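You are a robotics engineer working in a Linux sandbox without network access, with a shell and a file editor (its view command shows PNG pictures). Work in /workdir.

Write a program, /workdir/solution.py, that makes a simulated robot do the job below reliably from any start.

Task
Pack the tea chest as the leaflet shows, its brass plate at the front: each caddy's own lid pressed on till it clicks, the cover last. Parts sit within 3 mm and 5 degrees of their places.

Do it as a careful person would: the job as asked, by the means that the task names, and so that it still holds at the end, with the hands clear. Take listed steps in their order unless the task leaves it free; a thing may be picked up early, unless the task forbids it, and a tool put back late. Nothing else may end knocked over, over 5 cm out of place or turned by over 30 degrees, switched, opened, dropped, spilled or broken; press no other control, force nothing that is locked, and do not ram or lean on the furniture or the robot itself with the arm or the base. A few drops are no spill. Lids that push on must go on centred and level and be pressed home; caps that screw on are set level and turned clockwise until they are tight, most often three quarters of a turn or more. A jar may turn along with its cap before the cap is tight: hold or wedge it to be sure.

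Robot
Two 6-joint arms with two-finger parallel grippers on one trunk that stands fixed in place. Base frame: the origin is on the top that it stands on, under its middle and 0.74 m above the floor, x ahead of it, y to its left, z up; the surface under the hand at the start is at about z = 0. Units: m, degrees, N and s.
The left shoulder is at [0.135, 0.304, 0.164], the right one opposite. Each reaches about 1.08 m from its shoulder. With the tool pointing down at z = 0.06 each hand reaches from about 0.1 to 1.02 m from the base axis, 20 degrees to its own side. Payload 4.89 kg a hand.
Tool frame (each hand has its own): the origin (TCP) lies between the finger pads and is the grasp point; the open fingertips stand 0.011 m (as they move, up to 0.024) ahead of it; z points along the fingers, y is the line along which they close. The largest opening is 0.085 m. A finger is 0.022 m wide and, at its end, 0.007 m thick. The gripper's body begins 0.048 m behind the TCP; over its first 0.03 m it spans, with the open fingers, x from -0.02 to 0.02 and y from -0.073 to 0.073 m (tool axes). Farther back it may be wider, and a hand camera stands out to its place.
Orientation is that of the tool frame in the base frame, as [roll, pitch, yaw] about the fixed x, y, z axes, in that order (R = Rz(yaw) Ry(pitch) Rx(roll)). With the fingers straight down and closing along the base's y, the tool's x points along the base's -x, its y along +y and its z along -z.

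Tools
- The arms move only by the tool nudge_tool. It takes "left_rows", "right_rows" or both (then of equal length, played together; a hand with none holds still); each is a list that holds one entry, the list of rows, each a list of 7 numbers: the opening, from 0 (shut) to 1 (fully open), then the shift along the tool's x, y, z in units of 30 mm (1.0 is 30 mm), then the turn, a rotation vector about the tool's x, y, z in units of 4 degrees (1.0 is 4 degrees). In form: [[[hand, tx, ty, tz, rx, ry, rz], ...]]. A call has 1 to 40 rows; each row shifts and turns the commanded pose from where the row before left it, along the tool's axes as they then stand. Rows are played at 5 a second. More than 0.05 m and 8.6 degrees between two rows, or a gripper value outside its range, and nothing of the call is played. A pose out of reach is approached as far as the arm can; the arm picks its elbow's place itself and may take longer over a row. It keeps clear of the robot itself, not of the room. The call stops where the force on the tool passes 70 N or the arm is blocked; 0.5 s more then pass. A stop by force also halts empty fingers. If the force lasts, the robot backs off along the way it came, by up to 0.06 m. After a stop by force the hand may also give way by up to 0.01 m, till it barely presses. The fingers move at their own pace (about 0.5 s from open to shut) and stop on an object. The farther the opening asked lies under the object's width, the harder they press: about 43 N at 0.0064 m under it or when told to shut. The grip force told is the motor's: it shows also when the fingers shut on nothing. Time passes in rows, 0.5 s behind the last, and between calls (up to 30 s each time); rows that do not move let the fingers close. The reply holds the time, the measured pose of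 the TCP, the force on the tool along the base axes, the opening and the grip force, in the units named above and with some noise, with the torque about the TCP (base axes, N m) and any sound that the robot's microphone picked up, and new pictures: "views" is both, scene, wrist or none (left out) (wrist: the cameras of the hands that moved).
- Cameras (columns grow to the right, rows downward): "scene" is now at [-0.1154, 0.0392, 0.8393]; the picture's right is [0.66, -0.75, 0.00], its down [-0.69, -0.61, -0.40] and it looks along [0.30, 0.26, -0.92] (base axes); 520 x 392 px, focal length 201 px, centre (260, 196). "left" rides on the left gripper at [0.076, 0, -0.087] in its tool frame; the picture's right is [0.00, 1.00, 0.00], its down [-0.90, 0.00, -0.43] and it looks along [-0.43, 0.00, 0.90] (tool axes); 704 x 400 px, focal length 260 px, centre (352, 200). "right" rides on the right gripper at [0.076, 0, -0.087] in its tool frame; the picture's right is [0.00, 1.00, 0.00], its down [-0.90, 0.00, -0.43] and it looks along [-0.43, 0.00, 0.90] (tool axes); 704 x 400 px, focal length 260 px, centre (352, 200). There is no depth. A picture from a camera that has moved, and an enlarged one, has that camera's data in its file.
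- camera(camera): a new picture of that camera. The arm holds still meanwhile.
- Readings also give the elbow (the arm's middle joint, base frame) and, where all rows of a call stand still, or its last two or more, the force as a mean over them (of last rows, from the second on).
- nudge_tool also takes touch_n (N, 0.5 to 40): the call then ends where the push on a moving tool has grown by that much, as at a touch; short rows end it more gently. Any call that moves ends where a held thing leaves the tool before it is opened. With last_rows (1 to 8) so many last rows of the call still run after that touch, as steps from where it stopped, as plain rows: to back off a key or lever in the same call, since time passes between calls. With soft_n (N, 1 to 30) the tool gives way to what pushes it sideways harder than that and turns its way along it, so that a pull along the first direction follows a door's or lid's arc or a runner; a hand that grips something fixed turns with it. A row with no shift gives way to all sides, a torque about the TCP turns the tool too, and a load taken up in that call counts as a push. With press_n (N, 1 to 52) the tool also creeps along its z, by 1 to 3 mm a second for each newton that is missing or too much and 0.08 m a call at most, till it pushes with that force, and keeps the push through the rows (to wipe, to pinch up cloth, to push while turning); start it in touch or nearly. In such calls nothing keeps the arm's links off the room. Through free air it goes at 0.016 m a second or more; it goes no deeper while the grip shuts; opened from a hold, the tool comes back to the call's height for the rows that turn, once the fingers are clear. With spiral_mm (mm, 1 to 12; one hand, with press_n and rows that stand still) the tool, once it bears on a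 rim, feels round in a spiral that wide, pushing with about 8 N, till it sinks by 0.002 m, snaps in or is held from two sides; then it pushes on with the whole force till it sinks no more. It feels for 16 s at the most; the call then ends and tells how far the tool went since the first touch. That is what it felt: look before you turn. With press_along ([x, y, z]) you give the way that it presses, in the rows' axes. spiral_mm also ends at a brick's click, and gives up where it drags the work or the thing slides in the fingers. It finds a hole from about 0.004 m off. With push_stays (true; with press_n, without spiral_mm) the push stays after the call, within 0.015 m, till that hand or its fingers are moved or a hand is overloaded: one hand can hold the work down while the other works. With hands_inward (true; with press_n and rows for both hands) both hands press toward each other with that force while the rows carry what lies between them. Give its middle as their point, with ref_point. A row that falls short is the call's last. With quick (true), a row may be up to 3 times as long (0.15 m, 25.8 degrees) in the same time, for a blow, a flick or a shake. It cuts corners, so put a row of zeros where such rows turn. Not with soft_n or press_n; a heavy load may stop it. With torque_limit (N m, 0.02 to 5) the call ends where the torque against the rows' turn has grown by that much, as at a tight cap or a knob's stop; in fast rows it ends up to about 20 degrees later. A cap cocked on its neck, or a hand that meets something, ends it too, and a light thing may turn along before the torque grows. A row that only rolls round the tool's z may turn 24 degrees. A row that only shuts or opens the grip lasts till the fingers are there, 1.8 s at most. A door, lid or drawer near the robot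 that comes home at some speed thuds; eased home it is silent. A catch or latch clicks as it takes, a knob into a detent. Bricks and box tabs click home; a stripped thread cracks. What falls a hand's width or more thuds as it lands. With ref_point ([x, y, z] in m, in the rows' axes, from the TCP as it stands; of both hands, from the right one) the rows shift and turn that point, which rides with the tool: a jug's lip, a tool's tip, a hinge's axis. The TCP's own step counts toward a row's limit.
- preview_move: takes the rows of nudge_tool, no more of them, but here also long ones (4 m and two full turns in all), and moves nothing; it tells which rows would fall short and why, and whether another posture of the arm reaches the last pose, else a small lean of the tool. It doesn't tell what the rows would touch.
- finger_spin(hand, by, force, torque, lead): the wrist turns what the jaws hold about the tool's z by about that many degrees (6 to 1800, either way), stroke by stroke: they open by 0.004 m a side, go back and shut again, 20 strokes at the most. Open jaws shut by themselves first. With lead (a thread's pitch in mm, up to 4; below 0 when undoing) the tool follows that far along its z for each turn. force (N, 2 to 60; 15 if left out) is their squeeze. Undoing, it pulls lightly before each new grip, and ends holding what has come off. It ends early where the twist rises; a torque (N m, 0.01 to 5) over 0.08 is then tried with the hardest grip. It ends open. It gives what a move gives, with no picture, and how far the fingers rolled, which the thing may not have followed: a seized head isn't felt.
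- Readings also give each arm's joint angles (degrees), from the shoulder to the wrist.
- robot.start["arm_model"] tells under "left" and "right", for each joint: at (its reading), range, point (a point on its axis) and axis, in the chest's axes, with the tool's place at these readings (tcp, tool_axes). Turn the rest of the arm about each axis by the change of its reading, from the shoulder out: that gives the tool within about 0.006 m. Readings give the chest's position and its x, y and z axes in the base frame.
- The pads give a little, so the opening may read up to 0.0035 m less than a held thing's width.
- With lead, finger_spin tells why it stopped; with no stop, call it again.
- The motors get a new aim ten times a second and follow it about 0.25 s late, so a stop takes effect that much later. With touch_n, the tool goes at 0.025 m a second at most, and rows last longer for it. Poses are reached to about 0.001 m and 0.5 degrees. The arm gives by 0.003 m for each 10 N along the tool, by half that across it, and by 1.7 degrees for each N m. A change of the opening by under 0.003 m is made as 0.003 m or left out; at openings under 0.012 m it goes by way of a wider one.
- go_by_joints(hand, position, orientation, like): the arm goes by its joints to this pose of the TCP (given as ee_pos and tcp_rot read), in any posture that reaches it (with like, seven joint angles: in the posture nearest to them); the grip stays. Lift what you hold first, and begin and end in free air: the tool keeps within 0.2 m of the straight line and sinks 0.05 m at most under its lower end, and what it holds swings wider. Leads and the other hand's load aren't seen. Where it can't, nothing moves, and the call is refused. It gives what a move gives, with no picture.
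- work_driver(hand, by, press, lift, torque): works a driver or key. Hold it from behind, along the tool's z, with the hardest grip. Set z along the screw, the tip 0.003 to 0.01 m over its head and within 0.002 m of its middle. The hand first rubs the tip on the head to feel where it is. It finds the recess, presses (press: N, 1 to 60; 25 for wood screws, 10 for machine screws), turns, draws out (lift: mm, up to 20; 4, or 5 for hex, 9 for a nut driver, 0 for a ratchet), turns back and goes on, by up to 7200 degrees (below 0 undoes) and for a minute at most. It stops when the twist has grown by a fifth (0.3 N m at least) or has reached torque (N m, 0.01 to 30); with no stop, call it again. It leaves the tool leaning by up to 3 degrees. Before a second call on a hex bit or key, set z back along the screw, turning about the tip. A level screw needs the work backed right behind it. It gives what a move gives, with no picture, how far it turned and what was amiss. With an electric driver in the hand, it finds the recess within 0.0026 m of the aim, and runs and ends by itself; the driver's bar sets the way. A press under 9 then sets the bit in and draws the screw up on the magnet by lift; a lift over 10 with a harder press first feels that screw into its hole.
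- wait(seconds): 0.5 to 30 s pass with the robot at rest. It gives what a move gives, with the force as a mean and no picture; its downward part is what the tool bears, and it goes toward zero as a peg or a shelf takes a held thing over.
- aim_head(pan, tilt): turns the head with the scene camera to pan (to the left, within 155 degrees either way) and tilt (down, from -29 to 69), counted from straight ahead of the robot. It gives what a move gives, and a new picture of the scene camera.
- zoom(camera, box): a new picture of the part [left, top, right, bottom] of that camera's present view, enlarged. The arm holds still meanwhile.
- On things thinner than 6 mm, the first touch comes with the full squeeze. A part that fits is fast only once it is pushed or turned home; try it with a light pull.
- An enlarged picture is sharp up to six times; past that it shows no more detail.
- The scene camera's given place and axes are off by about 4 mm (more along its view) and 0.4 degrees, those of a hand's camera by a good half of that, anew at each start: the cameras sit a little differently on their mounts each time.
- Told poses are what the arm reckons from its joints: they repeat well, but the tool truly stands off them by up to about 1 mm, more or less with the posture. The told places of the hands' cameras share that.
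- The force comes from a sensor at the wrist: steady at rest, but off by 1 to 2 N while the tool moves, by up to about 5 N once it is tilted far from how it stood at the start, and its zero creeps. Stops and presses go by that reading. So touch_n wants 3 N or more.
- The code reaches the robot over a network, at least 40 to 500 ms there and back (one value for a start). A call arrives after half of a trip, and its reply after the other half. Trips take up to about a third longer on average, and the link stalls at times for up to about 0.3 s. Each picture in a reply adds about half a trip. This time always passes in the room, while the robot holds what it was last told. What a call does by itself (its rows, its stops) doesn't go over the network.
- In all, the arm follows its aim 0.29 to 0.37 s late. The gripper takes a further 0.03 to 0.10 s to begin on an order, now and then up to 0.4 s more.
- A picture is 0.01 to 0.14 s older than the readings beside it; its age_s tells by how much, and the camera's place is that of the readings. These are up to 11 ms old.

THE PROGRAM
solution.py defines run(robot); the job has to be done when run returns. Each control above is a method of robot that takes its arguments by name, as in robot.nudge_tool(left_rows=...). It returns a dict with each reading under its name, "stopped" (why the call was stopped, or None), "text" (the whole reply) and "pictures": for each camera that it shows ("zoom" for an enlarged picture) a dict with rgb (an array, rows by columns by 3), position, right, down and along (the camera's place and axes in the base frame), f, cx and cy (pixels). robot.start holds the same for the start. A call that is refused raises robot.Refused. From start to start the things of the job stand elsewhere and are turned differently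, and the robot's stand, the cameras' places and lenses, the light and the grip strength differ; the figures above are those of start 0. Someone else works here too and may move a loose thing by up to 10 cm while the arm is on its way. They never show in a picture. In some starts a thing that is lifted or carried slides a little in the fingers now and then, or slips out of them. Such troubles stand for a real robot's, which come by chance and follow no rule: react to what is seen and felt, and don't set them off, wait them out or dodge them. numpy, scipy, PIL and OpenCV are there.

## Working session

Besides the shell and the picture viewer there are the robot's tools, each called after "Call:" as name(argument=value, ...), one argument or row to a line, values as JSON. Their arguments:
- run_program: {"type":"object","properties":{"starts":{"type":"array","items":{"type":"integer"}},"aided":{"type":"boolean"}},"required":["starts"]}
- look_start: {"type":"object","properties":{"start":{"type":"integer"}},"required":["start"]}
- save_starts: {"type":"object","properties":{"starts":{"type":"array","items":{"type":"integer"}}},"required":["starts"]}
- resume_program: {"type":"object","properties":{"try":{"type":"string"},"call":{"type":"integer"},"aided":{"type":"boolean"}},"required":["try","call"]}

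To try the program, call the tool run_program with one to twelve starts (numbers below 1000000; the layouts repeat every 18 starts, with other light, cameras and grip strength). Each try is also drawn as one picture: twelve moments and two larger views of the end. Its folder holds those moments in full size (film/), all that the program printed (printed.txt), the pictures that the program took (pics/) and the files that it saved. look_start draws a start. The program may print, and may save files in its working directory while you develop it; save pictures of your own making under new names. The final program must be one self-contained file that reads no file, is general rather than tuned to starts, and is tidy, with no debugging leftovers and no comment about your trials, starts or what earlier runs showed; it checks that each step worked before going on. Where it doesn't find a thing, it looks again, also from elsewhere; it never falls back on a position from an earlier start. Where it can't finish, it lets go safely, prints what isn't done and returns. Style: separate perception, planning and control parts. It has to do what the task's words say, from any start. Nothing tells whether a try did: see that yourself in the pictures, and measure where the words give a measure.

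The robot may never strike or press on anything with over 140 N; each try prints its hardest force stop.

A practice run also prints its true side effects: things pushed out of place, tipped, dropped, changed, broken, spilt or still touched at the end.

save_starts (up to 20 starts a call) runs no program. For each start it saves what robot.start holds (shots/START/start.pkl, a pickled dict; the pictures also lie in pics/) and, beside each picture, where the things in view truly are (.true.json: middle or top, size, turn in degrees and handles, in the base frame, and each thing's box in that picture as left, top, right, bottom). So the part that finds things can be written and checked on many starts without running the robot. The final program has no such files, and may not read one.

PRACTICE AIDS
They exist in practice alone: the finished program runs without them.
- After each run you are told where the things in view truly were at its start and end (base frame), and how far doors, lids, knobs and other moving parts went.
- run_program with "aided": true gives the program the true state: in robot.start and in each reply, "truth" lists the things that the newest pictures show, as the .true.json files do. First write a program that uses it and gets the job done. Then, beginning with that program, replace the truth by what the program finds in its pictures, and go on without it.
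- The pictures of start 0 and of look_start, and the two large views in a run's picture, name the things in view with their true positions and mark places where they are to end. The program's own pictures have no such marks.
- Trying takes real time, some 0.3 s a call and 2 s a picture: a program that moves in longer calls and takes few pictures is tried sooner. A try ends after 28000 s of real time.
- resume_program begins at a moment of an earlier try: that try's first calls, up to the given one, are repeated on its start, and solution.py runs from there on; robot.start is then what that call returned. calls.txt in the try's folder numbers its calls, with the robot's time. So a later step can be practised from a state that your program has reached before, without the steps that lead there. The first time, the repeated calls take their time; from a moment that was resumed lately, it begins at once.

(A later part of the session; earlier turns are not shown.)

```bash
cd /workdir; sed -n 1,345p src/70_job.py
```

```text
# ---------------------------------------------------------------- the job

SURVEY_HEIGHT = 0.36
ABOVE_FINGERS = (138, 0, 566, 243)      # the part of a hand's picture that the fingers leave free
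ATTEMPTS = 10       # at each step of the job
MOVES = 7           # of things in one attempt


@dataclass
class Move:
    """An arm's carry of a thing to a seat, which is given in the axes of a named base or of the table."""
    name: str
    arm: Arm
    carry: Carry
    base: str | None
    seat: np.ndarray
    onward: "Move" = None           # the other arm's move, if that one takes the thing over in the air
    in_hand: np.ndarray = None      # the thing's pose in the tool's axes, once it is held
    tries: int = 0


class Job:
    """What is known of the table, and the steps that pack the chest."""

    def __init__(self, robot):
        self.arms = [Arm(robot, "left"), Arm(robot, "right")]
        self.refused = robot.Refused
        self.things = {}
        self.astray = {}        # for each thing that is not where it was, the stations left to look from
        self.failed_picks = []  # where the fingertips were
        self.misses = 0         # grasps that have failed in a row
        self.move = None        # the one whose thing is in a hand
        self.labels_read = set()
        self.packed = set()     # let go of in the chest
        self.home = set()       # and felt or heard to be right down

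    # ------------------------------------------------------------ the arms

    def other(self, arm):
        return self.arms[arm is self.arms[0]]

    def arms_for(self, *points):
        """The arms that may work at these points, the better suited first.

        Once the cover is on the arms don't change over: a shoulder could sweep against its knob.
        """
        def trouble(arm):
            distances = [arm.reach.distance(point) for point in points]
            shooing = self.other(arm).reach.station_clear_of(points) > max(self.other(arm).station, 1)
            return (sum(max(0.27 - d, d - 0.84, 0) for d in distances)
                    + 0.02 * (arm is not self.arm) + 0.04 * shooing + 0.3 * arm.holds())

        arms = [self.arm] if "cover" in self.packed else sorted(self.arms, key=trouble)
        return [arm for arm in arms if all(0.11 < arm.reach.distance(point) < 0.97 for point in points)]

    def take(self, arm, *points):
        """Make an arm the working one, with the other one out of its way."""
        self.other(arm).park(self.other(arm).reach.station_clear_of(points))
        arm.come_back()
        self.arm = arm

    def visit(self, arm, tools, most=12):
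        """Fly to each of these poses that the arm can reach, giving up after so many that it cannot."""
        for tool in tools:
            if room(hand_at(tool, arm.WIDEST), self.obstacles(arm)) < 0.008 or any(
                    room(thing, arm.reach.body(tool)) < 0.003 for thing in self.others()):
                continue
            if not arm.holds():
                arm.opening = arm.WIDEST
            if arm.try_to_fly(tool):
                yield tool
            elif (most := most - 1) == 0:
                return

    def views_from_all_sides(self, arm, thing, yaw=0.0, detail=None, framing=CLOSE):
        """Pictures of a thing from ever new sides, none of them edge-on to the detail that matters."""
        taken = []
        fresh = (tool for tool in viewpoints(arm.reach, thing.middle, yaw, framing)
                 if all(abs(wrap(yaw_of(tool) - before)) > 55 for before in taken)
                 and not edge_on(apply(tool, HAND_CAMERA[:3, 3]), detail or thing))
        for tool in self.visit(arm, fresh):
            taken.append(yaw_of(tool))
            yield arm.look_at(thing, detail or thing) if framing is CLOSE else arm.picture(ABOVE_FINGERS)

    def calibrate(self, arm):
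        """Learn once how this arm's camera sits on its mount, from pictures of the chest."""
        chest = self.things["chest"]
        if arm.mount_error is not None or arm.reach.distance(chest.place) > 0.97:
            return
        self.take(arm, chest.place)
        views = list(islice(self.views_from_all_sides(arm, chest), 3))
        found = mount_error_from(views, chest, self.others("chest"))
        if found is None:
            self.lose("chest")
        arm.mount_error = found[0]
        self.note("chest", found[1])

    # ------------------------------------------------------------ knowing where things are

    def others(self, *names):
        return [thing for name, thing in self.things.items() if name not in names]

    def pose_of(self, name):
        return self.things[name].pose if name else np.eye(4)

    def obstacles(self, arm, but=None, points=()):
        """The things on the table, and the other arm's shoulder once it has made room at these points."""
        idle = self.other(arm)
        station = max(idle.station, idle.reach.station_clear_of(points))
        return self.others(but) + idle.reach.body(idle.reach.parked(station))

    def note(self, name, thing):
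        """Keep a thing's new pose. What is packed moves with the chest."""
        if name == "chest":
            change = thing.pose @ inv(self.things[name].pose)
            for packed in self.packed:
                self.things[packed] = self.things[packed].at(change @ self.things[packed].pose)
            for arm in self.arms:
                arm.reach.backdrop = thing.place[0] + LEAFLETS_BEHIND_CHEST
        self.things[name] = thing
        for arm in self.arms:
            arm.travel_height = max(TRAVEL_HEIGHT, *(other.points[:, 2].max() + 0.045 for other in self.others()))

    def survey(self, spot, yaw):
        """A wide picture from high above a spot, in a list that is empty if no arm gets there."""
        tool = hand_pose((*spot, SURVEY_HEIGHT), yaw)
        for arm in self.arms_for(tool[:3, 3]):
            self.take(arm, tool[:3, 3])
            for _ in self.visit(arm, [tool]):
                return [arm.picture(ABOVE_FINGERS)]
        return []

    def search(self, names, near=None):
        """Look over the table until all these things are found, first round a point if one is given."""
        stations = [] if near is None else [(near[:2], yaw) for yaw in (0, 70, -70)]
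        census, found = Census(names, self.others(*names)), {}
        stations += [(spot, yaw) for yaw in (0, 70) for spot in SURVEY_SPOTS]
        for visited, (spot, yaw) in enumerate(stations):
            if len(found) == len(names) and (near is not None or visited >= MAIN_SPOTS):
                break
            for view in self.survey(spot, yaw):
                census.add(view)
            found = census.identify()
        for name, thing in found.items():
            before = self.things.setdefault(name, thing)
            turned = wrap(yaw_of(thing.pose) - yaw_of(before.pose), 180)
            self.note(name, thing.at(upright(*thing.place, yaw_of(before.pose) + turned)))
            self.labels_read.discard(name)
        if len(found) < len(names):
            raise Setback("not found: " + ", ".join(name for name in names if name not in found))

    def mislay(self, name):
        """Note that a thing has to be looked for."""
        self.astray.setdefault(name, search_stations(self.things[name], self.things["chest"]))
        self.labels_read.discard(name)

    def lose(self, name):
        """Begin the step anew, for a thing is not where it was."""
        self.mislay(name)
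        raise Setback(f"the {name} was not where it had been")

    def find_astray(self):
        """Find what has fallen or was moved, and also the neighbours that have gone with it."""
        for name in sorted(self.astray, key=lambda name: name != "chest"):
            if self.things[name].kind in (CHEST, FULL_RACK):
                self.search([name], self.things[name].place)
            else:
                missing = []
                if not any(self.locate(name, *station, missing) for station in self.astray[name]):
                    raise Setback(f"the {name} is nowhere to be seen")
                for neighbour in list(missing):
                    self.locate(neighbour, self.things[neighbour], 0, [])
            del self.astray[name]

    def locate(self, name, guess, yaw, missing):
        """Look for a thing in any attitude round a guess, from afar and then from near; tell if it was found.

        The names of other things that the last pictures show to be out of place are left in missing.
        """
        for framing, aside, radius, convincing in ((WIDE, 0, 0.2, 1), (CLOSE, 0, 0.05, 0.72), (CLOSE, 45, 0.05, 0.65)):
            views = list(islice(self.views_of(guess, yaw + aside, framing=framing), 3))
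            missing[:] = [other for other in self.loose_in(views) if other != name and not self.refit(views, other, 3)]
            guess = len(views) > 1 and find_anyhow(views, guess, paint_of(name), radius, self.others(name, *missing))
            if not guess:
                break
            if guess.support > convincing:
                self.note(name, guess)
                self.labels_read.discard(name)
                missing[:] = [other for other in missing if not self.refit(views, other, 3)]
                return True
        return False

    def loose_in(self, views):
        """The names of the loose, standing things that two of these pictures show."""
        return [name for name, thing in self.things.items() if name not in ("chest", "rack", *self.packed) and thing.stands
                and sum(view.shows(thing.points).mean() > 0.8 for view in views) > 1]

    def refit(self, views, name, leeway, along=None, rise=0.0):
        """Bring a thing's pose up to date from pictures, and tell whether it was there.

        It may have moved so many mm across, along and upward.
        """
        thing = self.things[name]
        loose = looseness(leeway, leeway if along is None else along, rise, yaw=0 if thing.kind in ROUND else leeway / 2)
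        fitted = fit(views, thing, loose, self.others(name), thing.pose if thing.stands else pose(thing.middle))
        there = fitted is not None and fitted.support > LEAST_SUPPORT[thing.kind]
        if there:
            self.note(name, fitted)
        return there

    def views_of(self, thing, yaw=0.0, detail=None, framing=CLOSE, also=()):
        """Pictures of a thing from one side after another, by whichever arm can take them.

        None is edge-on to the detail that matters. An arm that can also work at further points goes first.
        """
        for arm in dict.fromkeys([*self.arms_for(thing.middle, *also), *self.arms_for(thing.middle)]):
            self.calibrate(arm)
            self.take(arm, thing.middle)
            yield from self.views_from_all_sides(arm, thing, yaw, detail, framing)

    def find_front(self):
        """Turn the chest's own axes so that its brass plate is at their front."""
        for half_turn in (0, 180):
            self.note("chest", self.things["chest"].at(self.pose_of("chest") @ upright(0, 0, 0, half_turn)))
            plate = Thing(PLATE, self.pose_of("chest"))
            views = (view for aside in (-0.09, 0, 0.09)
                     for view in self.views_of(plate.at(plate.pose @ upright(0, aside)), yaw_of(plate.pose), plate))
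            if any(shows_plate(view, self.things["chest"]) for view in islice(views, 2)):
                return
        self.mislay("chest")
        raise Setback("the brass plate was not seen")

    def sort_out_rack(self):
        """Tell the dividers in the rack apart."""
        for view in islice(self.views_of(self.things["rack"], yaw_of(self.pose_of("rack"))), 3):
            found = dividers_in_rack(view, self.others("rack"))
            if found:
                self.things.update(zip(("rack", *(part.name for part in LEAFLET[:3])), found))
                return
        self.lose("rack")

    def examine(self, name):
        """Look closely at a standing thing: its place, its colour and a caddy's label."""
        thing, seen_from = self.things[name], []
        facing = yaw_of(thing.pose) if thing.kind in DIVIDERS else 0
        for earlier, view in enumerate(islice(self.views_of(thing, facing, also=[self.things["chest"].place]), 4)):
            if self.refit([view], name, 4):
                if thing.kind in ROUND and not seen_from:
                    self.check_colour(view, name)
                seen_from.append(unit(view.eye - self.things[name].place))
                if thing.kind is not CADDY or name in self.labels_read or self.read_label(view, name):
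                    return
            elif earlier and not seen_from:
                break
        if not seen_from:
            self.lose(name)
        blank_side = np.degrees(np.arctan2(*np.sum(seen_from, axis=0)[1::-1]))
        self.things[name] = self.things[name].at(upright(*self.things[name].place, blank_side))

    def check_colour(self, view, name):
        thing = self.things[name]
        thing.misfits = (thing.misfits + colour_misfits(view, thing)) / 2
        loose = {key: other for key, other in self.things.items() if other.kind is thing.kind and key not in self.packed}
        self.things.update(renamed_by_paint(loose))
        self.labels_read -= {key for key in loose if self.things[key] is not loose[key]}
        if self.things[name] is not thing:
            raise Setback("that one has another colour")

    def read_label(self, view, name):
        caddy = self.things[name]
        yaw = label_yaw(view, caddy, self.others(name))
        if yaw is not None:
            self.things[name] = caddy.at(upright(*caddy.place, yaw))
            self.labels_read.add(name)
        return yaw is not None

    # ------------------------------------------------------------ moving things

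    def chooser(self, arm, name, points):
        return Chooser(arm.reach, self.obstacles(arm, name, points), self.failed_picks)

    def plan(self, name, base, seats, grips):
        """A move that takes a thing to one of these seats, or None."""
        thing, base_pose = self.things[name], self.pose_of(base)
        goals = [base_pose @ seat for seat in seats]
        points = [thing.middle, *(goal[:3, 3] for goal in goals[:1])]
        for arm in self.arms_for(*points):
            for carry in islice(self.chooser(arm, name, points).carries(thing, goals, grips), 40):
                self.calibrate(arm)
                self.take(arm, *points)
                if arm.can_make(carry):
                    return Move(name, arm, carry, base, inv(base_pose) @ carry.goal)
        return None

    def plan_relay(self, name, base, seats):
        """A move that takes a thing to one of these seats by way of both hands, or None."""
        thing, base_pose = self.things[name], self.pose_of(base)
        goals = [base_pose @ seat for seat in seats]
        for giver in self.arms_for(thing.middle) if goals else ():
            arms = giver, self.other(giver), giver
            choosers = [self.chooser(arm, name, [thing.middle, goals[0][:3, 3]]) for arm in arms[:2]]
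            for chain in relays(*choosers, thing, goals, spare_grips(thing.kind)):
                for arm in arms[1:]:
                    self.calibrate(arm)
                self.take(giver, thing.middle)
                if all(arm.can_make(carry) for arm, carry in zip(arms, chain)):
                    move = Move(name, arms[len(chain) - 1], chain[-1], base, inv(base_pose) @ chain[-1].goal)
                    for arm, carry in reversed(list(zip(arms, chain[:-1]))):
                        move = Move(name, arm, carry, None, carry.goal, onward=move)
                    return move
        return None

    def plan_stop(self, name, base, seats):
        """A move that stands a thing at one of these seats by whatever grips, or None."""
        thing = self.things[name]
        gentle = [grip for grip in spare_grips(thing.kind) if grip.way[2] < -0.8 and abs(grip.pick(thing)[2, 0]) < 0.6]
        return (thing.stands and self.plan(name, base, seats, GRIPS[thing.kind]) or self.plan(name, base, seats, gentle)
                or thing.kind is not COVER and self.plan_relay(name, base, seats) or None)

    def plan_to_seat(self, part):
        if not self.things[part.name].stands or (part.kind is CADDY and part.name not in self.labels_read):
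            return None
        base = part.name.replace("lid", "caddy") if part.kind is LID else "chest"
        seat = upright(0, 0, 0.05) if part.kind is LID else part.seat
        seats = [seat @ upright(0, 0, 0, yaw) for yaw in same_looking_turns(part.kind)]
        return self.plan(part.name, base, seats, GRIPS[part.kind])

    def plan_twin_to_seat(self, part):
        """The short dividers are alike: where the first has fallen, the second may take its place."""
        names = [name for name, thing in self.things.items() if thing.kind is SHORT and name not in self.packed]
        thing = self.things[part.name]
        if part.name not in names or len(names) < 2 or thing.stands or room(thing, [working_space(self.things["chest"])]) < 0:
            return None
        twins = [self.things[name] for name in names]
        self.things.update(zip(names, twins[::-1]))
        move = self.plan_to_seat(part)
        if not move:
            self.things.update(zip(names, twins))
        return move

    def bare_patches(self, name, seats, reaches, keep_off=()):
        """Patches of table with room for a thing at these seats, that are seen to be bare; the best first."""
```

```bash
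cd /workdir; sed -n 346,680p src/70_job.py
```

```text
        views, given = [], []
        obstacles = [*self.others(name), *keep_off]
        for patch in islice(free_patches(self.things[name], seats, self.things["chest"], reaches, obstacles), 600):
            if any(apart(patch.pose, before) < 0.05 for before in given):
                continue
            if not any(view.frames(footprint(patch)).all() for view in views):
                views += self.survey(patch.place[:2] + (0.05, 0), 0)
            if any(is_bare(view, patch, self.others()) for view in views):
                given.append(patch.pose)
                yield patch.pose

    def plan_to_table(self, name, keep_off=()):
        """A move that stands a thing on bare table, where it is easier to get at; or None."""
        seats = seats_on_table(self.things[name])
        nearest = [min((arm.reach for arm in self.arms), key=lambda reach: abs(reach.distance(point) - 0.55))
                   for point in (self.things[name].place, self.things["chest"].place)]
        moves = (self.plan_stop(name, None, [patch @ seat for seat in seats])
                 for patch in islice(self.bare_patches(name, seats, nearest, keep_off), 4))
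        return next(filter(None, moves), None)

    def options(self, part):
        """Moves for a part, the better first: to its seat, to where it stands free, or of what is in its way."""
        name, thing = part.name, self.things[part.name]
        yield self.plan_to_seat(part)
        yield self.plan_twin_to_seat(part)
        if thing.kind in DIVIDERS:
            yield self.plan_stop(name, "rack", seats_in_rack(thing, self.things["rack"], self.others(name, "rack")))
        elif can_be_gripped(thing, self.others(name)):
            yield self.plan_to_table(name)
        space = working_space(thing)
        crowding = {key: room(other, [space]) for key, other in self.things.items()
                    if other.kind in (*ROUND, COVER) and key not in (name, *self.packed)}
        for neighbour in sorted(crowding, key=crowding.get):
            if crowding[neighbour] < 0.01:
                yield self.plan_to_table(neighbour, keep_off=[space])

    def grasp(self, move):
        """Close the fingers on a thing, after a last look from just above it."""
        name, arm, grip = move.name, move.arm, move.carry.grip
        arm.opening = grip.opening
        self.failed_picks.append(grip.fingertips(self.things[name]))        # until it has worked
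        near = backed_off(move.carry.pick, APPROACH)
        arm.fly(at_height(near, max(near[2, 3], 0.105)))
        thing = self.things[name]
        seen_edge_on = thing.kind in DIVIDERS and thing.stands
        if not self.refit([arm.look_at(thing)], name, 2, along=0.3 if seen_edge_on else None):
            self.lose(name)
        move.carry = replace(move.carry, thing=self.things[name])
        near = backed_off(move.carry.pick, APPROACH)
        try:
            arm.go(at_height(near, arm.aim[2, 3]))
            arm.go(near, touch_n=6)
            arm.close_on(move.carry.pick, grip)
        except Setback:
            self.misses += 1
            self.mislay(name)
            arm.let_go(grip.opening)
            raise
        self.misses = 0
        self.failed_picks.pop()
        move.in_hand = centred_between_fingers(inv(arm.tool) @ self.pose_of(name) @ grip.righting, grip)
        self.move = move

    def fetch(self, part):
        """Take a part in hand for its seat or, if no arm can carry it there, begin a detour."""
        if not self.things[part.name].stands:
            self.mislay(part.name)
        self.find_astray()
        if self.things[part.name].stands:
            self.examine(part.name)
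        elif self.misses > 2 and self.nudge_free(part.name, (0.045, 0.03)):
            return
        move = next(filter(None, self.options(part)), None)
        if move:
            self.grasp(move)
        elif not self.nudge_free(part.name, (0.015, 0.03, 0.045)):
            self.mislay(part.name)
            raise Setback("no arm can carry it")

    def nudge_free(self, name, distances):
        """Push a divider out of a corner, by the first of these distances that will do; tell whether an arm could."""
        divider = self.things[name]
        for arm in self.arms_for(divider.middle) if divider.kind in DIVIDERS else ():
            for start, end in islice(self.chooser(arm, name, [divider.middle]).nudges(divider, distances), 12):
                self.take(arm, divider.middle)
                if arm.try_to_fly(at_height(start, 0.12)):
                    self.misses = 0
                    self.mislay(name)
                    nudge(arm, start, end)
                    arm.rise()
                    return True
        return False

    def goal(self):
        return self.pose_of(self.move.base) @ self.move.seat

    def measure_load(self, *also_shown):
        """See how the load sits in the hand, and give the picture."""
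        move, arm = self.move, self.move.arm
        thing = self.things[move.name].at(arm.tool @ move.in_hand)
        view = arm.look_at(thing, *also_shown)
        held = fit_held(view, thing, arm.tool)
        if held is None:
            raise Setback(f"the {move.name} was not seen in the hand")
        self.things[move.name], move.in_hand = held, inv(arm.tool) @ held.pose
        return view

    def hand_over(self):
        """Pass the load to the other hand, in free air."""
        move, onward = self.move, self.move.onward
        giver, taker, grip = move.arm, onward.arm, onward.carry.grip
        giver.rise(move.carry.height)
        self.take(giver, MEETING_POINT)
        giver.fly(move.carry.drop, move.carry.height)
        self.measure_load()
        pick = grip.pick(self.things[move.name])
        taker.come_back()
        taker.opening = grip.opening
        taker.fly(backed_off(pick, 2 * APPROACH))
        try:
            taker.go(backed_off(pick, APPROACH))
            taker.close_on(pick, grip)
        except Setback:
            taker.let_go(grip.opening, 2 * APPROACH)
            raise
        onward.in_hand = centred_between_fingers(inv(taker.tool) @ self.pose_of(move.name), grip)
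        self.move = onward
        giver.let_go(move.carry.grip.release_opening, 2 * APPROACH)
        self.take(taker, MEETING_POINT)

    def bring_over(self):
        """Carry the load to where the camera sees both it and its goal, and measure both there."""
        move, goal = self.move, self.goal()
        arm, height = move.arm, move.carry.height
        arm.rise(height)
        self.take(arm, goal[:3, 3])
        above = at_height(goal @ move.carry.grip.tool, height + 0.015)
        ahead = shifted(above, *(-0.035 * unit(above[:2, 0])))
        if not any(arm.try_to_fly(tool, height) for tool in (ahead, above) if np.isfinite(arm.reach.strain(tool))):
            raise Setback("its goal is out of reach")
        view = self.measure_load(self.things[move.base] if move.base else self.things[move.name].at(goal))
        if move.base and not self.refit([view], move.base, 2, rise=0.7 * (move.base == "chest")) and move.base != "rack":
            self.lose("chest")

    def set_down(self, goal, rims=()):
        """Lower the load to a goal and let go of it. Tell how far above the goal it came to rest."""
        move, arm = self.move, self.move.arm
        arm.go(at_height(goal @ inv(move.in_hand), arm.aim[2, 3]))
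        arm.sounds = ""
        height = Feeler(arm, self.things[move.name].kind, move.in_hand, goal).lower(rims)
        self.release(goal)
        return height

    def release(self, resting_pose):
        move, arm = self.move, self.move.arm
        self.note(move.name, self.things[move.name].at(resting_pose))
        self.move = None
        arm.follow(line(arm.aim, at_height(arm.aim, arm.tool[2, 3] - 0.0005)))
        arm.let_go(move.carry.grip.release_opening)

    def deliver(self):
        """Take the load to its goal. After two failures it is put down, to be gripped afresh."""
        move = self.move
        kind = move.carry.thing.kind
        move.tries += 1
        if move.tries > 2:
            self.put_down()
        elif move.onward:
            self.hand_over()
        else:
            self.bring_over()
            height = self.set_down(self.goal(), {None: (), "rack": (BARS,)}.get(move.base, RIMS[kind]))
            if move.base not in (None, "rack"):
                self.packed.add(move.name)
                if move.arm.heard_click() or (kind is not LID and height < SEATED_WITHIN) or kind is CADDY:
                    self.home.add(move.name)

    def put_down(self):
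        """Put the load back where it stood or, if it did not stand anywhere, on bare table."""
        move, arm = self.move, self.move.arm
        origin = move.carry.thing
        self.failed_picks.append(move.carry.grip.fingertips(origin))
        goal, rims = origin.pose, (BARS,) if origin.kind in DIVIDERS else ()
        if not origin.stands:
            seat = stood(origin.kind, FINGERS_DOWN @ move.in_hand[:3, :3])
            patch = next(self.bare_patches(move.name, [seat], [arm.reach]), None)
            goal, rims = at_height(goal, min(goal[2, 3], 0.05)) if patch is None else patch @ seat, ()
        self.take(arm, goal[:3, 3])
        arm.fly(at_height(goal @ inv(move.in_hand), move.carry.height), move.carry.height)
        self.leave(goal, rims)
        self.mislay(move.name)

    def leave(self, goal, rims=()):
        """Set the load down, and let go of it even if it comes to rest short of its goal."""
        try:
            self.set_down(goal, rims)
        except Setback:
            if not (self.move and self.move.arm.holds()):
                raise
            self.release(self.move.arm.tool @ self.move.in_hand)

    def press_home(self, part):
        """Press a lid until it clicks, or push another part down until its top is where it belongs."""
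        thing = self.things[part.name]
        top = apply(thing.pose, (0, 0, part.kind.points[:, 2].max()))
        for arm in self.arms_for(top):
            self.take(arm, top)
            for tool in pressing_poses(arm.reach, top, yaw_of(arm.tool))[:12]:
                lift = 0.02 if part.kind is LID else 0.035
                if arm.try_to_fly(shifted(tool, dz=lift), tool[2, 3] + lift):
                    height = press_down(arm, tool, (15, 25, 35, 45, 52) if part.kind is LID else (10,))
                    arm.rise()
                    if arm.heard_click() if part.kind is LID else height < SEATED_WITHIN:
                        self.home.add(part.name)
                        return
                    self.unpack(part)
                    raise Setback("it did not go home")
        raise Setback("no arm can press it")

    def unpack(self, part):
        self.packed.discard(part.name)
        self.home.discard(part.name)
        self.mislay(part.name)

    def centre(self, part):
        """Shift a caddy to the middle of its cell, by its lid if it has one."""
        thing = self.things[part.name]
        seat = pose(part.seat[:3, 3], (inv(self.pose_of("chest")) @ thing.pose)[:3, :3])
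        move = self.plan(part.name, "chest", [seat], GRIPS[part.kind])
        if not move:
            raise Setback("no arm can centre it")
        self.grasp(move)
        move.arm.rise(move.arm.aim[2, 3] + 0.003)
        self.leave(self.goal())

    def offset_from_seat(self, part):
        """How far a packed part lies from its seat, as seen from the first side that shows it; None if none does."""
        for view in islice(self.views_of(self.things["chest"], 30, self.things[part.name]), 3):
            if part.kind is COVER or self.refit([view], "chest", 2, rise=0.7):
                seat = self.things["chest"].pose @ part.seat
                self.things[part.name] = self.things[part.name].at(at_height(self.things[part.name].pose, seat[2, 3]))
                if self.refit([view], part.name, 1.5, along=0 if part.kind in DIVIDERS else None):
                    return apart(self.things[part.name].pose, seat)
        return None

    def check_seated(self, part):
        for tolerance in (0.0018, 0.0022, 0.0026):
            offset = self.offset_from_seat(part)
            if offset is not None and offset < (tolerance if part.kind in ROUND else 0.0026):
                return
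            if offset is None or part.kind not in ROUND:
                break
            self.centre(part)
        self.unpack(part)
        raise Setback("it was not seen in its seat")

    # ------------------------------------------------------------ the whole job

    def take_stock(self):
        names = ["chest", "rack", *(part.name for part in LEAFLET if part.kind not in DIVIDERS)]
        unknown = [name for name in names if name not in self.things]
        if unknown:
            self.search(unknown)
        self.find_astray()
        self.find_front()
        self.sort_out_rack()

    def install(self, part):
        """Go on with a part from whatever state it is in, until it is seen in its seat."""
        for _ in range(MOVES):
            if not self.move and part.name not in self.packed:
                self.fetch(part)
            if self.move:
                self.find_astray()
                self.deliver()
        if part.name not in self.packed:
            raise Setback("it did not get to its seat")
        if part.name not in self.home:
            self.press_home(part)
        self.check_seated(part)

    def recover(self):
        """Bring the working hand up into free air, and note it if its load has slipped out."""
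        move = self.move
        if move and not move.arm.holds():
            slipped = move.arm.tool @ move.in_hand
            beneath = [place for place in (move.carry.thing.pose, self.goal())
                       if apart(place, slipped) < 0.01 and place[2, 3] < 0.1]
            self.things[move.name] = self.things[move.name].at([*beneath, upright(*slipped[:2, 3])][0])
            self.mislay(move.name)
            self.move = None
        for arm in self.arms:
            arm.rise(self.move.carry.height if self.move and arm is move.arm else None)

    def persist(self, title, step, *arguments):
        """Try a step until it works, and tell whether it did."""
        for _ in range(ATTEMPTS):
            try:
                self.recover()
                step(*arguments)
                return True
            except (Setback, self.refused) as setback:
                print(f"{title}: {setback}")
        return False

    def withdraw(self):
        if self.move:
            self.put_down()
        self.arm.opening = Arm.WIDEST
        self.arm.rise(0.3)

    def pack(self):
        """Follow the leaflet, with a second look at the lids before the cover hides them."""
        lids = [part for part in LEAFLET if part.kind is LID]
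        steps = [*LEAFLET[:-1], *lids, LEAFLET[-1]]
        if self.persist("taking stock", self.take_stock):
            while steps and self.persist(steps[0].name, self.install, steps[0]):
                del steps[0]
        self.persist("withdrawing", self.withdraw)
        if steps:
            print("Not done:", ", ".join(part.name for part in LEAFLET if part in steps))
        else:
            print("The tea chest is packed.")


def run(robot):
    Job(robot).pack()
```

```bash
cd /workdir; cat src/60_control.py; cat src/30_kit.py
```

```text
# ---------------------------------------------------------------- control

class Setback(Exception):
    """A step went wrong in a way that a fresh look and another try may mend."""


class Arm:
    """One arm with its gripper and its camera."""
    WIDEST = 0.085
    PICTURE = np.array([704.0, 400.0])

    def __init__(self, robot, side):
        self.robot, self.side, self.reach = robot, side, Reach(side)
        self.mount_error = None
        self.opening = self.WIDEST
        self.station = 0        # where it is parked, if it is
        self.travel_height = TRAVEL_HEIGHT
        self.sounds = ""
        self.posture = [float(angle) for angle in robot.start[f"{side}_joint angles"]]
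        self.read(robot.start)
        self.aim, self.aim_known = self.tool, True      # the commanded pose, reckoned from the rows

    def read(self, reply):
        def own(name):
            return reply.get(f"{self.side}_{name}")

        self.tool = pose(own("ee_pos"), Rotation.from_euler("xyz", own("tcp_rot"), degrees=True).as_matrix())
        self.gap = own("finger_gap")
        self.force = np.array(own("wrist_force") if own("mean force") is None else own("mean force"))
        self.torque = np.array(own("wrist_torque"))
        self.sounds += str(reply.get("heard") or "")

    def rows(self, poses):
        steps = [inv(before) @ after for before, after in zip([self.aim, *poses], poses)]
        rows = [[min(self.opening / self.WIDEST, 1), *step[:3, 3] / 0.03,
                 *np.degrees(rotation_vector(step[:3, :3])) / 4] for step in steps]
        return {f"{self.side}_rows": [np.array(rows).tolist()]}

    def can_follow(self, legs):
        """Whether the arm could run through these legs of poses, clear of the robot itself."""
        thinned = ([tool for leg in legs for tool in leg[::-stride][::-1]] for stride in range(1, 20))
        poses = next(poses for poses in thinned if len(poses) <= 40)
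        return not poses or "every row is in reach" in self.robot.preview_move(**self.rows(poses))["text"]

    def can_make(self, carry):
        """Whether the arm could come to a carry's pick, make the carry, and draw back after it."""
        near, clear = backed_off(carry.pick, APPROACH), backed_off(carry.drop, APPROACH)
        return self.can_follow([*self.route(near), line(near, carry.pick), *carry.route(self.reach), line(carry.drop, clear)])

    def follow(self, poses, **options):
        """Run through poses, and tell why the arm stopped early if it did."""
        for first in range(0, len(poses), 40):
            batch = poses[first:first + 40]
            reply = self.robot.nudge_tool(**self.rows(batch), **options)
            self.read(reply)
            fell_short = self.aim_known and norm(self.tool[:3, 3] - batch[-1][:3, 3]) > 0.012
            if reply["stopped"] or fell_short or "press_n" in options:
                self.aim, self.aim_known = self.tool, False
                return reply["stopped"] or ("it fell short" if fell_short else None)
            self.aim = batch[-1]
        return None

    def run(self, poses, **options):
        stopped = self.follow(poses, **options)
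        if stopped:
            raise Setback(f"the {self.side} arm stopped: {stopped}")

    def go(self, target, rest=0, **options):
        """Move in a straight line, then stand still for some rows."""
        self.run(line(self.aim, target) + [target] * rest, **options)

    def get_clear(self, target):
        """Go straight into free air. There the readings tell the aim, if a stop or a press left it unknown."""
        self.go(target, rest=0 if self.aim_known else 3)
        if not self.aim_known:
            self.aim, self.aim_known = self.tool, True

    def rise(self, height=None):
        self.get_clear(at_height(self.aim, max(self.aim[2, 3], height or self.travel_height)))

    def route(self, target, height=None):
        return self.reach.route(self.aim, target, height or self.travel_height)

    def fly(self, target, height=None):
        """Go to a pose through free air, and there bring the reckoned aim nearer to the readings."""
        self.run([tool for leg in self.route(target, height) for tool in leg] + [target])
        slip = inv(self.aim) @ self.tool
        self.aim = self.aim @ twist(0.3 * np.r_[slip[:3, 3], rotation_vector(slip[:3, :3])])

    def try_to_fly(self, target, height=None):
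        possible = self.can_follow(self.route(target, height))
        if possible:
            self.fly(target, height)
        return possible

    def go_by_joints(self, target):
        """Go to a pose to which the usual route is barred, and arrive in the usual posture."""
        self.rise(0.22)
        angles = Rotation.from_matrix(target[:3, :3]).as_euler("xyz", degrees=True)
        self.read(self.robot.go_by_joints(hand=self.side, position=target[:3, 3].tolist(),
                                          orientation=angles.tolist(), like=self.posture))
        self.aim, self.aim_known = self.tool, False
        self.get_clear(target)

    def park(self, station):
        """Turn away from the work, at least as far as this station."""
        while self.station < station:
            target = self.reach.parked(self.station + 1)
            if not self.try_to_fly(target):
                self.go_by_joints(target)
            self.station += 1

    def come_back(self):
        while self.station > 1:
            self.fly(self.reach.parked(self.station - 1))
            self.station -= 1
        self.station = 0

    def set_opening(self, opening):
        self.opening = opening
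        self.run([self.aim])

    def close_on(self, pick, grip):
        """Slide the open fingers round a thing and shut them."""
        if grip.grounded:
            touched = self.follow(line(self.aim, shifted(pick, dz=-0.005)), touch_n=3)
            if self.tool[2, 3] > pick[2, 3] + 0.005:
                raise Setback("the fingers met something on the way down")
            if touched and abs(pick[2, 1]) > 0.03:
                self.follow(line(self.aim, levelled(self.aim, grip.opening)), touch_n=3)
            advance = fingertip_reach(grip.width) - fingertip_reach(grip.opening)
            self.go(shifted(self.aim, dz=advance if touched else 0))
        else:
            self.go(pick, touch_n=6)
        self.set_opening(0)
        if not max(grip.width - 0.004, 0.002) < self.gap < grip.width + 0.003:
            raise Setback("the fingers did not close on it")

    def let_go(self, opening, distance=APPROACH):
        """Open the fingers, and draw them out along their length."""
        self.set_opening(opening)
        self.get_clear(backed_off(self.aim, distance))

    def holds(self):
        return self.opening == 0 and self.gap > 0.002

    def heard_click(self):
        return "snap" in self.sounds or "click" in self.sounds

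    def picture(self, box):
        reply = self.robot.zoom(camera=self.side, box=[float(edge) for edge in box])
        return View(reply["pictures"]["zoom"], hand_at(self.tool, self.gap),
                    np.zeros(6) if self.mount_error is None else self.mount_error)

    def look_at(self, *things):
        """A picture enlarged round these things."""
        seen = apply(inv(self.tool @ HAND_CAMERA), np.vstack([thing.points for thing in things]))
        pixels = np.clip(self.PICTURE / 2 + FOCAL_LENGTH * seen[:, :2] / seen[:, 2:], 0, self.PICTURE)
        low, high = pixels.min(axis=0) - 18, pixels.max(axis=0) + 18
        half = self.PICTURE / 2 * np.clip(((high - low) / self.PICTURE).max(), 0.42, 1)
        middle = np.clip((low + high) / 2, half, self.PICTURE - half)
        return self.picture([*(middle - half), *(middle + half)])


# Heights above its seat at which a part may catch on a rim of the chest, a caddy or the rack.
LIP, RIBS, BARS = 0.033, 0.0285, 0.014
RIMS = {LONG: (LIP, RIBS), SHORT: (0.044, LIP, RIBS, 0.022), CADDY: (0.044,), LID: (0.010,), COVER: (0.008,)}
SEATED_WITHIN = 0.0028
JAMMED_WITHIN = 0.018       # a divider that is held askew jams in its grooves, and comes free once it is let go of


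class Feeler:
    """Lowers a held part toward its seat in small steps, and reads the force after each."""
    STEP = 1.0 * MM
    CAUGHT = 2.0

    def __init__(self, arm, kind, in_hand, seat):
        self.arm, self.kind, self.in_hand, self.seat = arm, kind, in_hand, seat
        self.axes = turn("z", np.degrees(np.arctan2(seat[1, 0], seat[0, 0])))       # level, with the seat's x
        self.aside, self.height, self.tilt = np.zeros(2), 0.0, 0.0
        self.unloaded = self.force = np.zeros(3)

    def tool(self):
        above_seat = shifted(self.seat, *self.axes @ (*self.aside, self.height))
        return above_seat @ pose(axes=turn("x", self.tilt)) @ inv(self.in_hand)

    def feel(self, rest=2, **options):
        """Go to the pose that is set, and tell how hard the part is pushed up there."""
        arm, target = self.arm, self.tool()
        arm.follow(line(arm.aim, target) + [target] * rest, **options)
        if not arm.holds():
            raise Setback("it left the fingers")
        self.force = arm.force @ self.axes - self.unloaded
        return self.force[2]

    def height_now(self):
        return self.height + self.arm.tool[2, 3] - self.tool()[2, 3]

    def lower(self, rims):
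        """Lower the part past these rims until it rests, and tell how far above its seat that is."""
        self.height = max(rims, default=0) + 0.008
        self.feel(rest=4)
        self.unloaded = self.force
        if LIP in rims:
            self.dip_one_end([rim for rim in rims if rim > LIP])
        for rim in rims:
            self.pass_rim(rim)
        self.height = 0.001
        self.feel(touch_n=5)
        self.height = self.height_now() - 0.002
        while self.feel() < 3.2 and self.height > -0.012:
            self.height -= 0.002
        highest = JAMMED_WITHIN if LIP in rims else SEATED_WITHIN if rims == RIMS[COVER] else 0.007
        if not -0.008 < self.height_now() < highest:
            raise Setback(f"it came to rest {self.height_now() / MM:.0f} mm above its seat")
        return self.height_now()

    def dip_one_end(self, rims_above):
        """Bring a divider in aslant, until its lower end meets the chest's wall, and then level it."""
        rise, level = 0.004, (LIP + RIBS) / 2
        slant = np.degrees(rise / self.kind.points[:, 1].max())
        end = 1 if inv(self.in_hand)[1, 3] > 0 else -1
        self.aside[1], self.tilt = -0.004 * end, -slant * end
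        for rim in rims_above:
            self.pass_rim(rim)
        self.height = level + rise
        while self.feel() > self.CAUGHT and self.height < LIP + 2 * rise:
            self.height += self.STEP
        before = self.force[1]
        while (before - self.force[1]) * end < 1.3 and self.aside[1] * end < 0.0045:
            self.aside[1] += self.STEP * end
            self.feel()
        if (before - self.force[1]) * end < 1.3:
            self.aside[1] = 0
        self.height, self.tilt = self.height - rise, 0.0
        self.feel()

    def pass_rim(self, rim):
        """Creep past a rim, feeling round for the way in wherever the part catches."""
        steps_left = 8 if self.kind in ROUND else 24
        while self.height > rim - 0.0034:
            self.height = min(self.height - 1.2 * MM, rim)
            while (push := self.feel()) > 5.5 and self.height < rim + 0.006:
                self.height += self.STEP
            caught_at = self.aside
            for step in self.steps_round()[:steps_left] if push > self.CAUGHT else ():
                self.aside, steps_left = caught_at + step, steps_left - 1
                if self.feel() < push / 2:
                    break
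            if self.force[2] > max(self.CAUGHT, push / 2):
                raise Setback("it caught on a rim")
            self.aside = self.aside + 0.5 * self.STEP * np.trunc(np.clip(self.force[:2] / 1.5, -1, 1))

    def steps_round(self):
        """Steps aside from where the part is caught, the likelier ways in first."""
        hint = 0.2 * np.clip(self.force[:2], -1, 1)
        at_groove = RIBS - 0.004 < self.height < LIP - 0.004 or self.height < BARS + 0.003
        effort = (1, 2.5) if self.kind in DIVIDERS and at_groove else (1, 1)
        steps = np.array([step for step in product(range(-3, 4), repeat=2) if any(step)])
        return self.STEP * steps[np.argsort(norm(steps * effort, axis=1) - steps @ hint)]


def press_down(arm, tool, forces):
    """Press straight down at this pose with each force in turn until a click, and tell the height reached."""
    arm.set_opening(0)
    arm.sounds = ""
    arm.follow(line(arm.aim, shifted(tool, dz=-0.002)), touch_n=4)
    down = (arm.aim[:3, :3].T @ (0, 0, -1)).tolist()
    for force in forces:
        arm.follow([arm.aim] * 6, press_n=force, press_along=down)
        if arm.heard_click():
            break
    return arm.tool[2, 3] - tool[2, 3]


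def nudge(arm, start, end):
    """Come down beside a thing with the shut fingertips, and push it along."""
    arm.set_opening(0)
    if arm.follow(line(arm.aim, shifted(start, dz=-0.002)), touch_n=3):
        arm.go(shifted(arm.aim, dz=0.0015))
    arm.follow(line(arm.aim, shifted(arm.aim, *(end - start)[:3, 3])), touch_n=8)
    arm.follow(line(arm.aim, shifted(arm.aim, *0.005 * unit((start - end)[:3, 3]))))


# ---------------------------------------------------------------- the kit and the hand

@dataclass(frozen=True, eq=False)
class Kind:
    """A sort of thing: the solids it is made of, and further shapes that only give outlines."""
    name: str
    solids: list
    marks: list = field(default_factory=list)

    @cached_property
    def points(self):
        return np.vstack([solid.wireframe() for solid in self.solids])

    @cached_property
    def middle(self):
        return (self.points.min(axis=0) + self.points.max(axis=0)) / 2

    @cached_property
    def radius(self):
        return norm(self.points - self.middle, axis=1).max()

    def outline(self, eye):
        """The outline that an eye sees: points, its direction there, the way inward, and its shade."""
        pieces = [(*piece, np.full(len(piece[0]), shape.shade))
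                  for shape in self.solids + self.marks if shape.shade is not None
                  for piece in shape.outline(eye)]
        columns = [np.concatenate(column) for column in zip(*pieces)]
        hidden = np.any([solid.hides(eye, columns[0]) for solid in self.solids], axis=0)
        return [column[~hidden] for column in columns]


@dataclass(eq=False)
class Thing:
    kind: Kind
    pose: np.ndarray
    support: float = 0.0            # the share of its outline that a picture bore out
    misfits: np.ndarray = None      # how badly each paint has explained its looks so far

    @property
    def place(self):
        return self.pose[:3, 3]

    @property
    def middle(self):
        return apply(self.pose, self.kind.middle)

    @property
    def points(self):
        return apply(self.pose, self.kind.points)

    @property
    def lies_level(self):
        return np.abs(self.pose[2, :3]).max() > 0.99999

    @property
    def stands(self):
        return self.pose[2, 2] > 0.99999

    def at(self, new_pose):
        return replace(self, pose=new_pose)


def stood(kind, axes):
    """The pose of a thing that is turned so and rests on the level of the origin, its middle right above it."""
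    return pose((*-(axes @ kind.middle)[:2], -(kind.points @ axes[2]).min()), axes)


def distance_to(things, points):
    """How far each point lies from the nearest of these things."""
    least = np.full(len(points), np.inf)
    for thing in things:
        own = apply(inv(thing.pose), points)
        least = np.min([least, *(solid.distance(own) for solid in thing.kind.solids)], axis=0)
    return least


def room(mover, obstacles, enough=0.02):
    """The least distance between a thing and the obstacles, counted up to what is enough."""
    least, points = enough, mover.points
    for obstacle in obstacles:
        near = points[norm(points - obstacle.middle, axis=1) < obstacle.kind.radius + least]
        if len(near):
            least = min(least, distance_to([obstacle], near).min())
    return least


CHEST = Kind("chest",
             frame((56, 85), (66, 95), (0, 34)) + frame((56.2, 85.2), (59.8, 88.8), (34, 42), 1)
             + [Block((-66, 66), (-95, 95), (0, 8))],
             [Block((-66, 66), (-95, 95), (0, 34), -1)])
PLATE = Kind("brass plate", [Block((-67, -66), (-24, 24), (10, 24))])       # in the chest's axes
RACK = Kind("rack",
            [Block((-58, 58), (-45, 45), (0, 4), -1)]
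            + [Block((x - 3, x + 3), (-45, 45), (4, 18)) for x in (-45.5, -34.5, -5.5, 5.5, 34.5, 45.5)])
LONG = Kind("long divider", [Block((-2, 2), (-84.5, 84.5), (0, 44), 0)],
            [Block((-2, 2), (y - 2.3, y + 2.3), (44, 44), 0) for y in (-29, 29)])
SHORT = Kind("short divider", [Block((-2, 2), (-55.5, 55.5), (0, 44), 0)])
RACK_SLOTS = (-0.04, 0.0, 0.04)
FULL_RACK = Kind("rack with dividers",
                 RACK.solids + [Block((x / MM - 2, x / MM + 2), (-55.5, 55.5), (4, 48), 0) for x in RACK_SLOTS])
CADDY = Kind("caddy", [Drum(24, (0.5, 50), 0), Drum(21.5, (50, 60))],
             [Drum(21.5, (50, 50), 0), Drum(20.8, (60, 60), 0)])
LID = Kind("lid", [Drum(24, (0, 14.5), 0)])
COVER = Kind("cover",
             frame((61, 90), (66, 95), (0, 51)) + frame((50, 79), (66, 95), (47, 51))
             + [Drum(10.6, (60, 72.5), 0)],
             [Block((-66, 66), (-95, 95), (0, 51), -1)] + frame((50, 79), (66, 95), (51, 51), 0))
ROUND, DIVIDERS = (CADDY, LID), (LONG, SHORT)


def fingertip_reach(gap):
    """How far the fingertips stand ahead of the TCP at an opening."""
    return np.sqrt(0.057 ** 2 - (gap / 2 - 0.005) ** 2) - 0.033


@lru_cache
def hand_kind(gap):
    """The gripper and its camera in the tool's axes, at an opening."""
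    inner, tip = gap / 2 / MM, fingertip_reach(gap) / MM
    solids = [Block((-38, 38), (-45, 45), (-150, -60)), Block((-20, 20), (-45, 45), (-78, -48)),
              Block((38, 100), (-25, 25), (-125, -97))]
    for s in (-1, 1):
        solids += [Block((-11, 11), (s * inner, s * (inner + 7.5)), (tip - 38, tip)),
                   Block((-7.5, 7.5), (s * inner, s * (inner + 13.5)), (tip - 38, tip - 4)),
                   Block((-14, 14), (s * inner, s * (inner + 30)), (tip - 58, tip - 38)),
                   Block((-20, 20), (s * min(inner, 20), s * 73), (-78, tip - 58))]
    return Kind("hand", solids)


def hand_at(tool_pose, gap):
    return Thing(hand_kind(round(float(gap), 3)), tool_pose)


FOOT = Kind("arm's foot", [Drum(76, (0, 235))])
SHOULDER = Kind("shoulder", [Drum(75, (0, 210))])       # lies level, and swings round the foot
```

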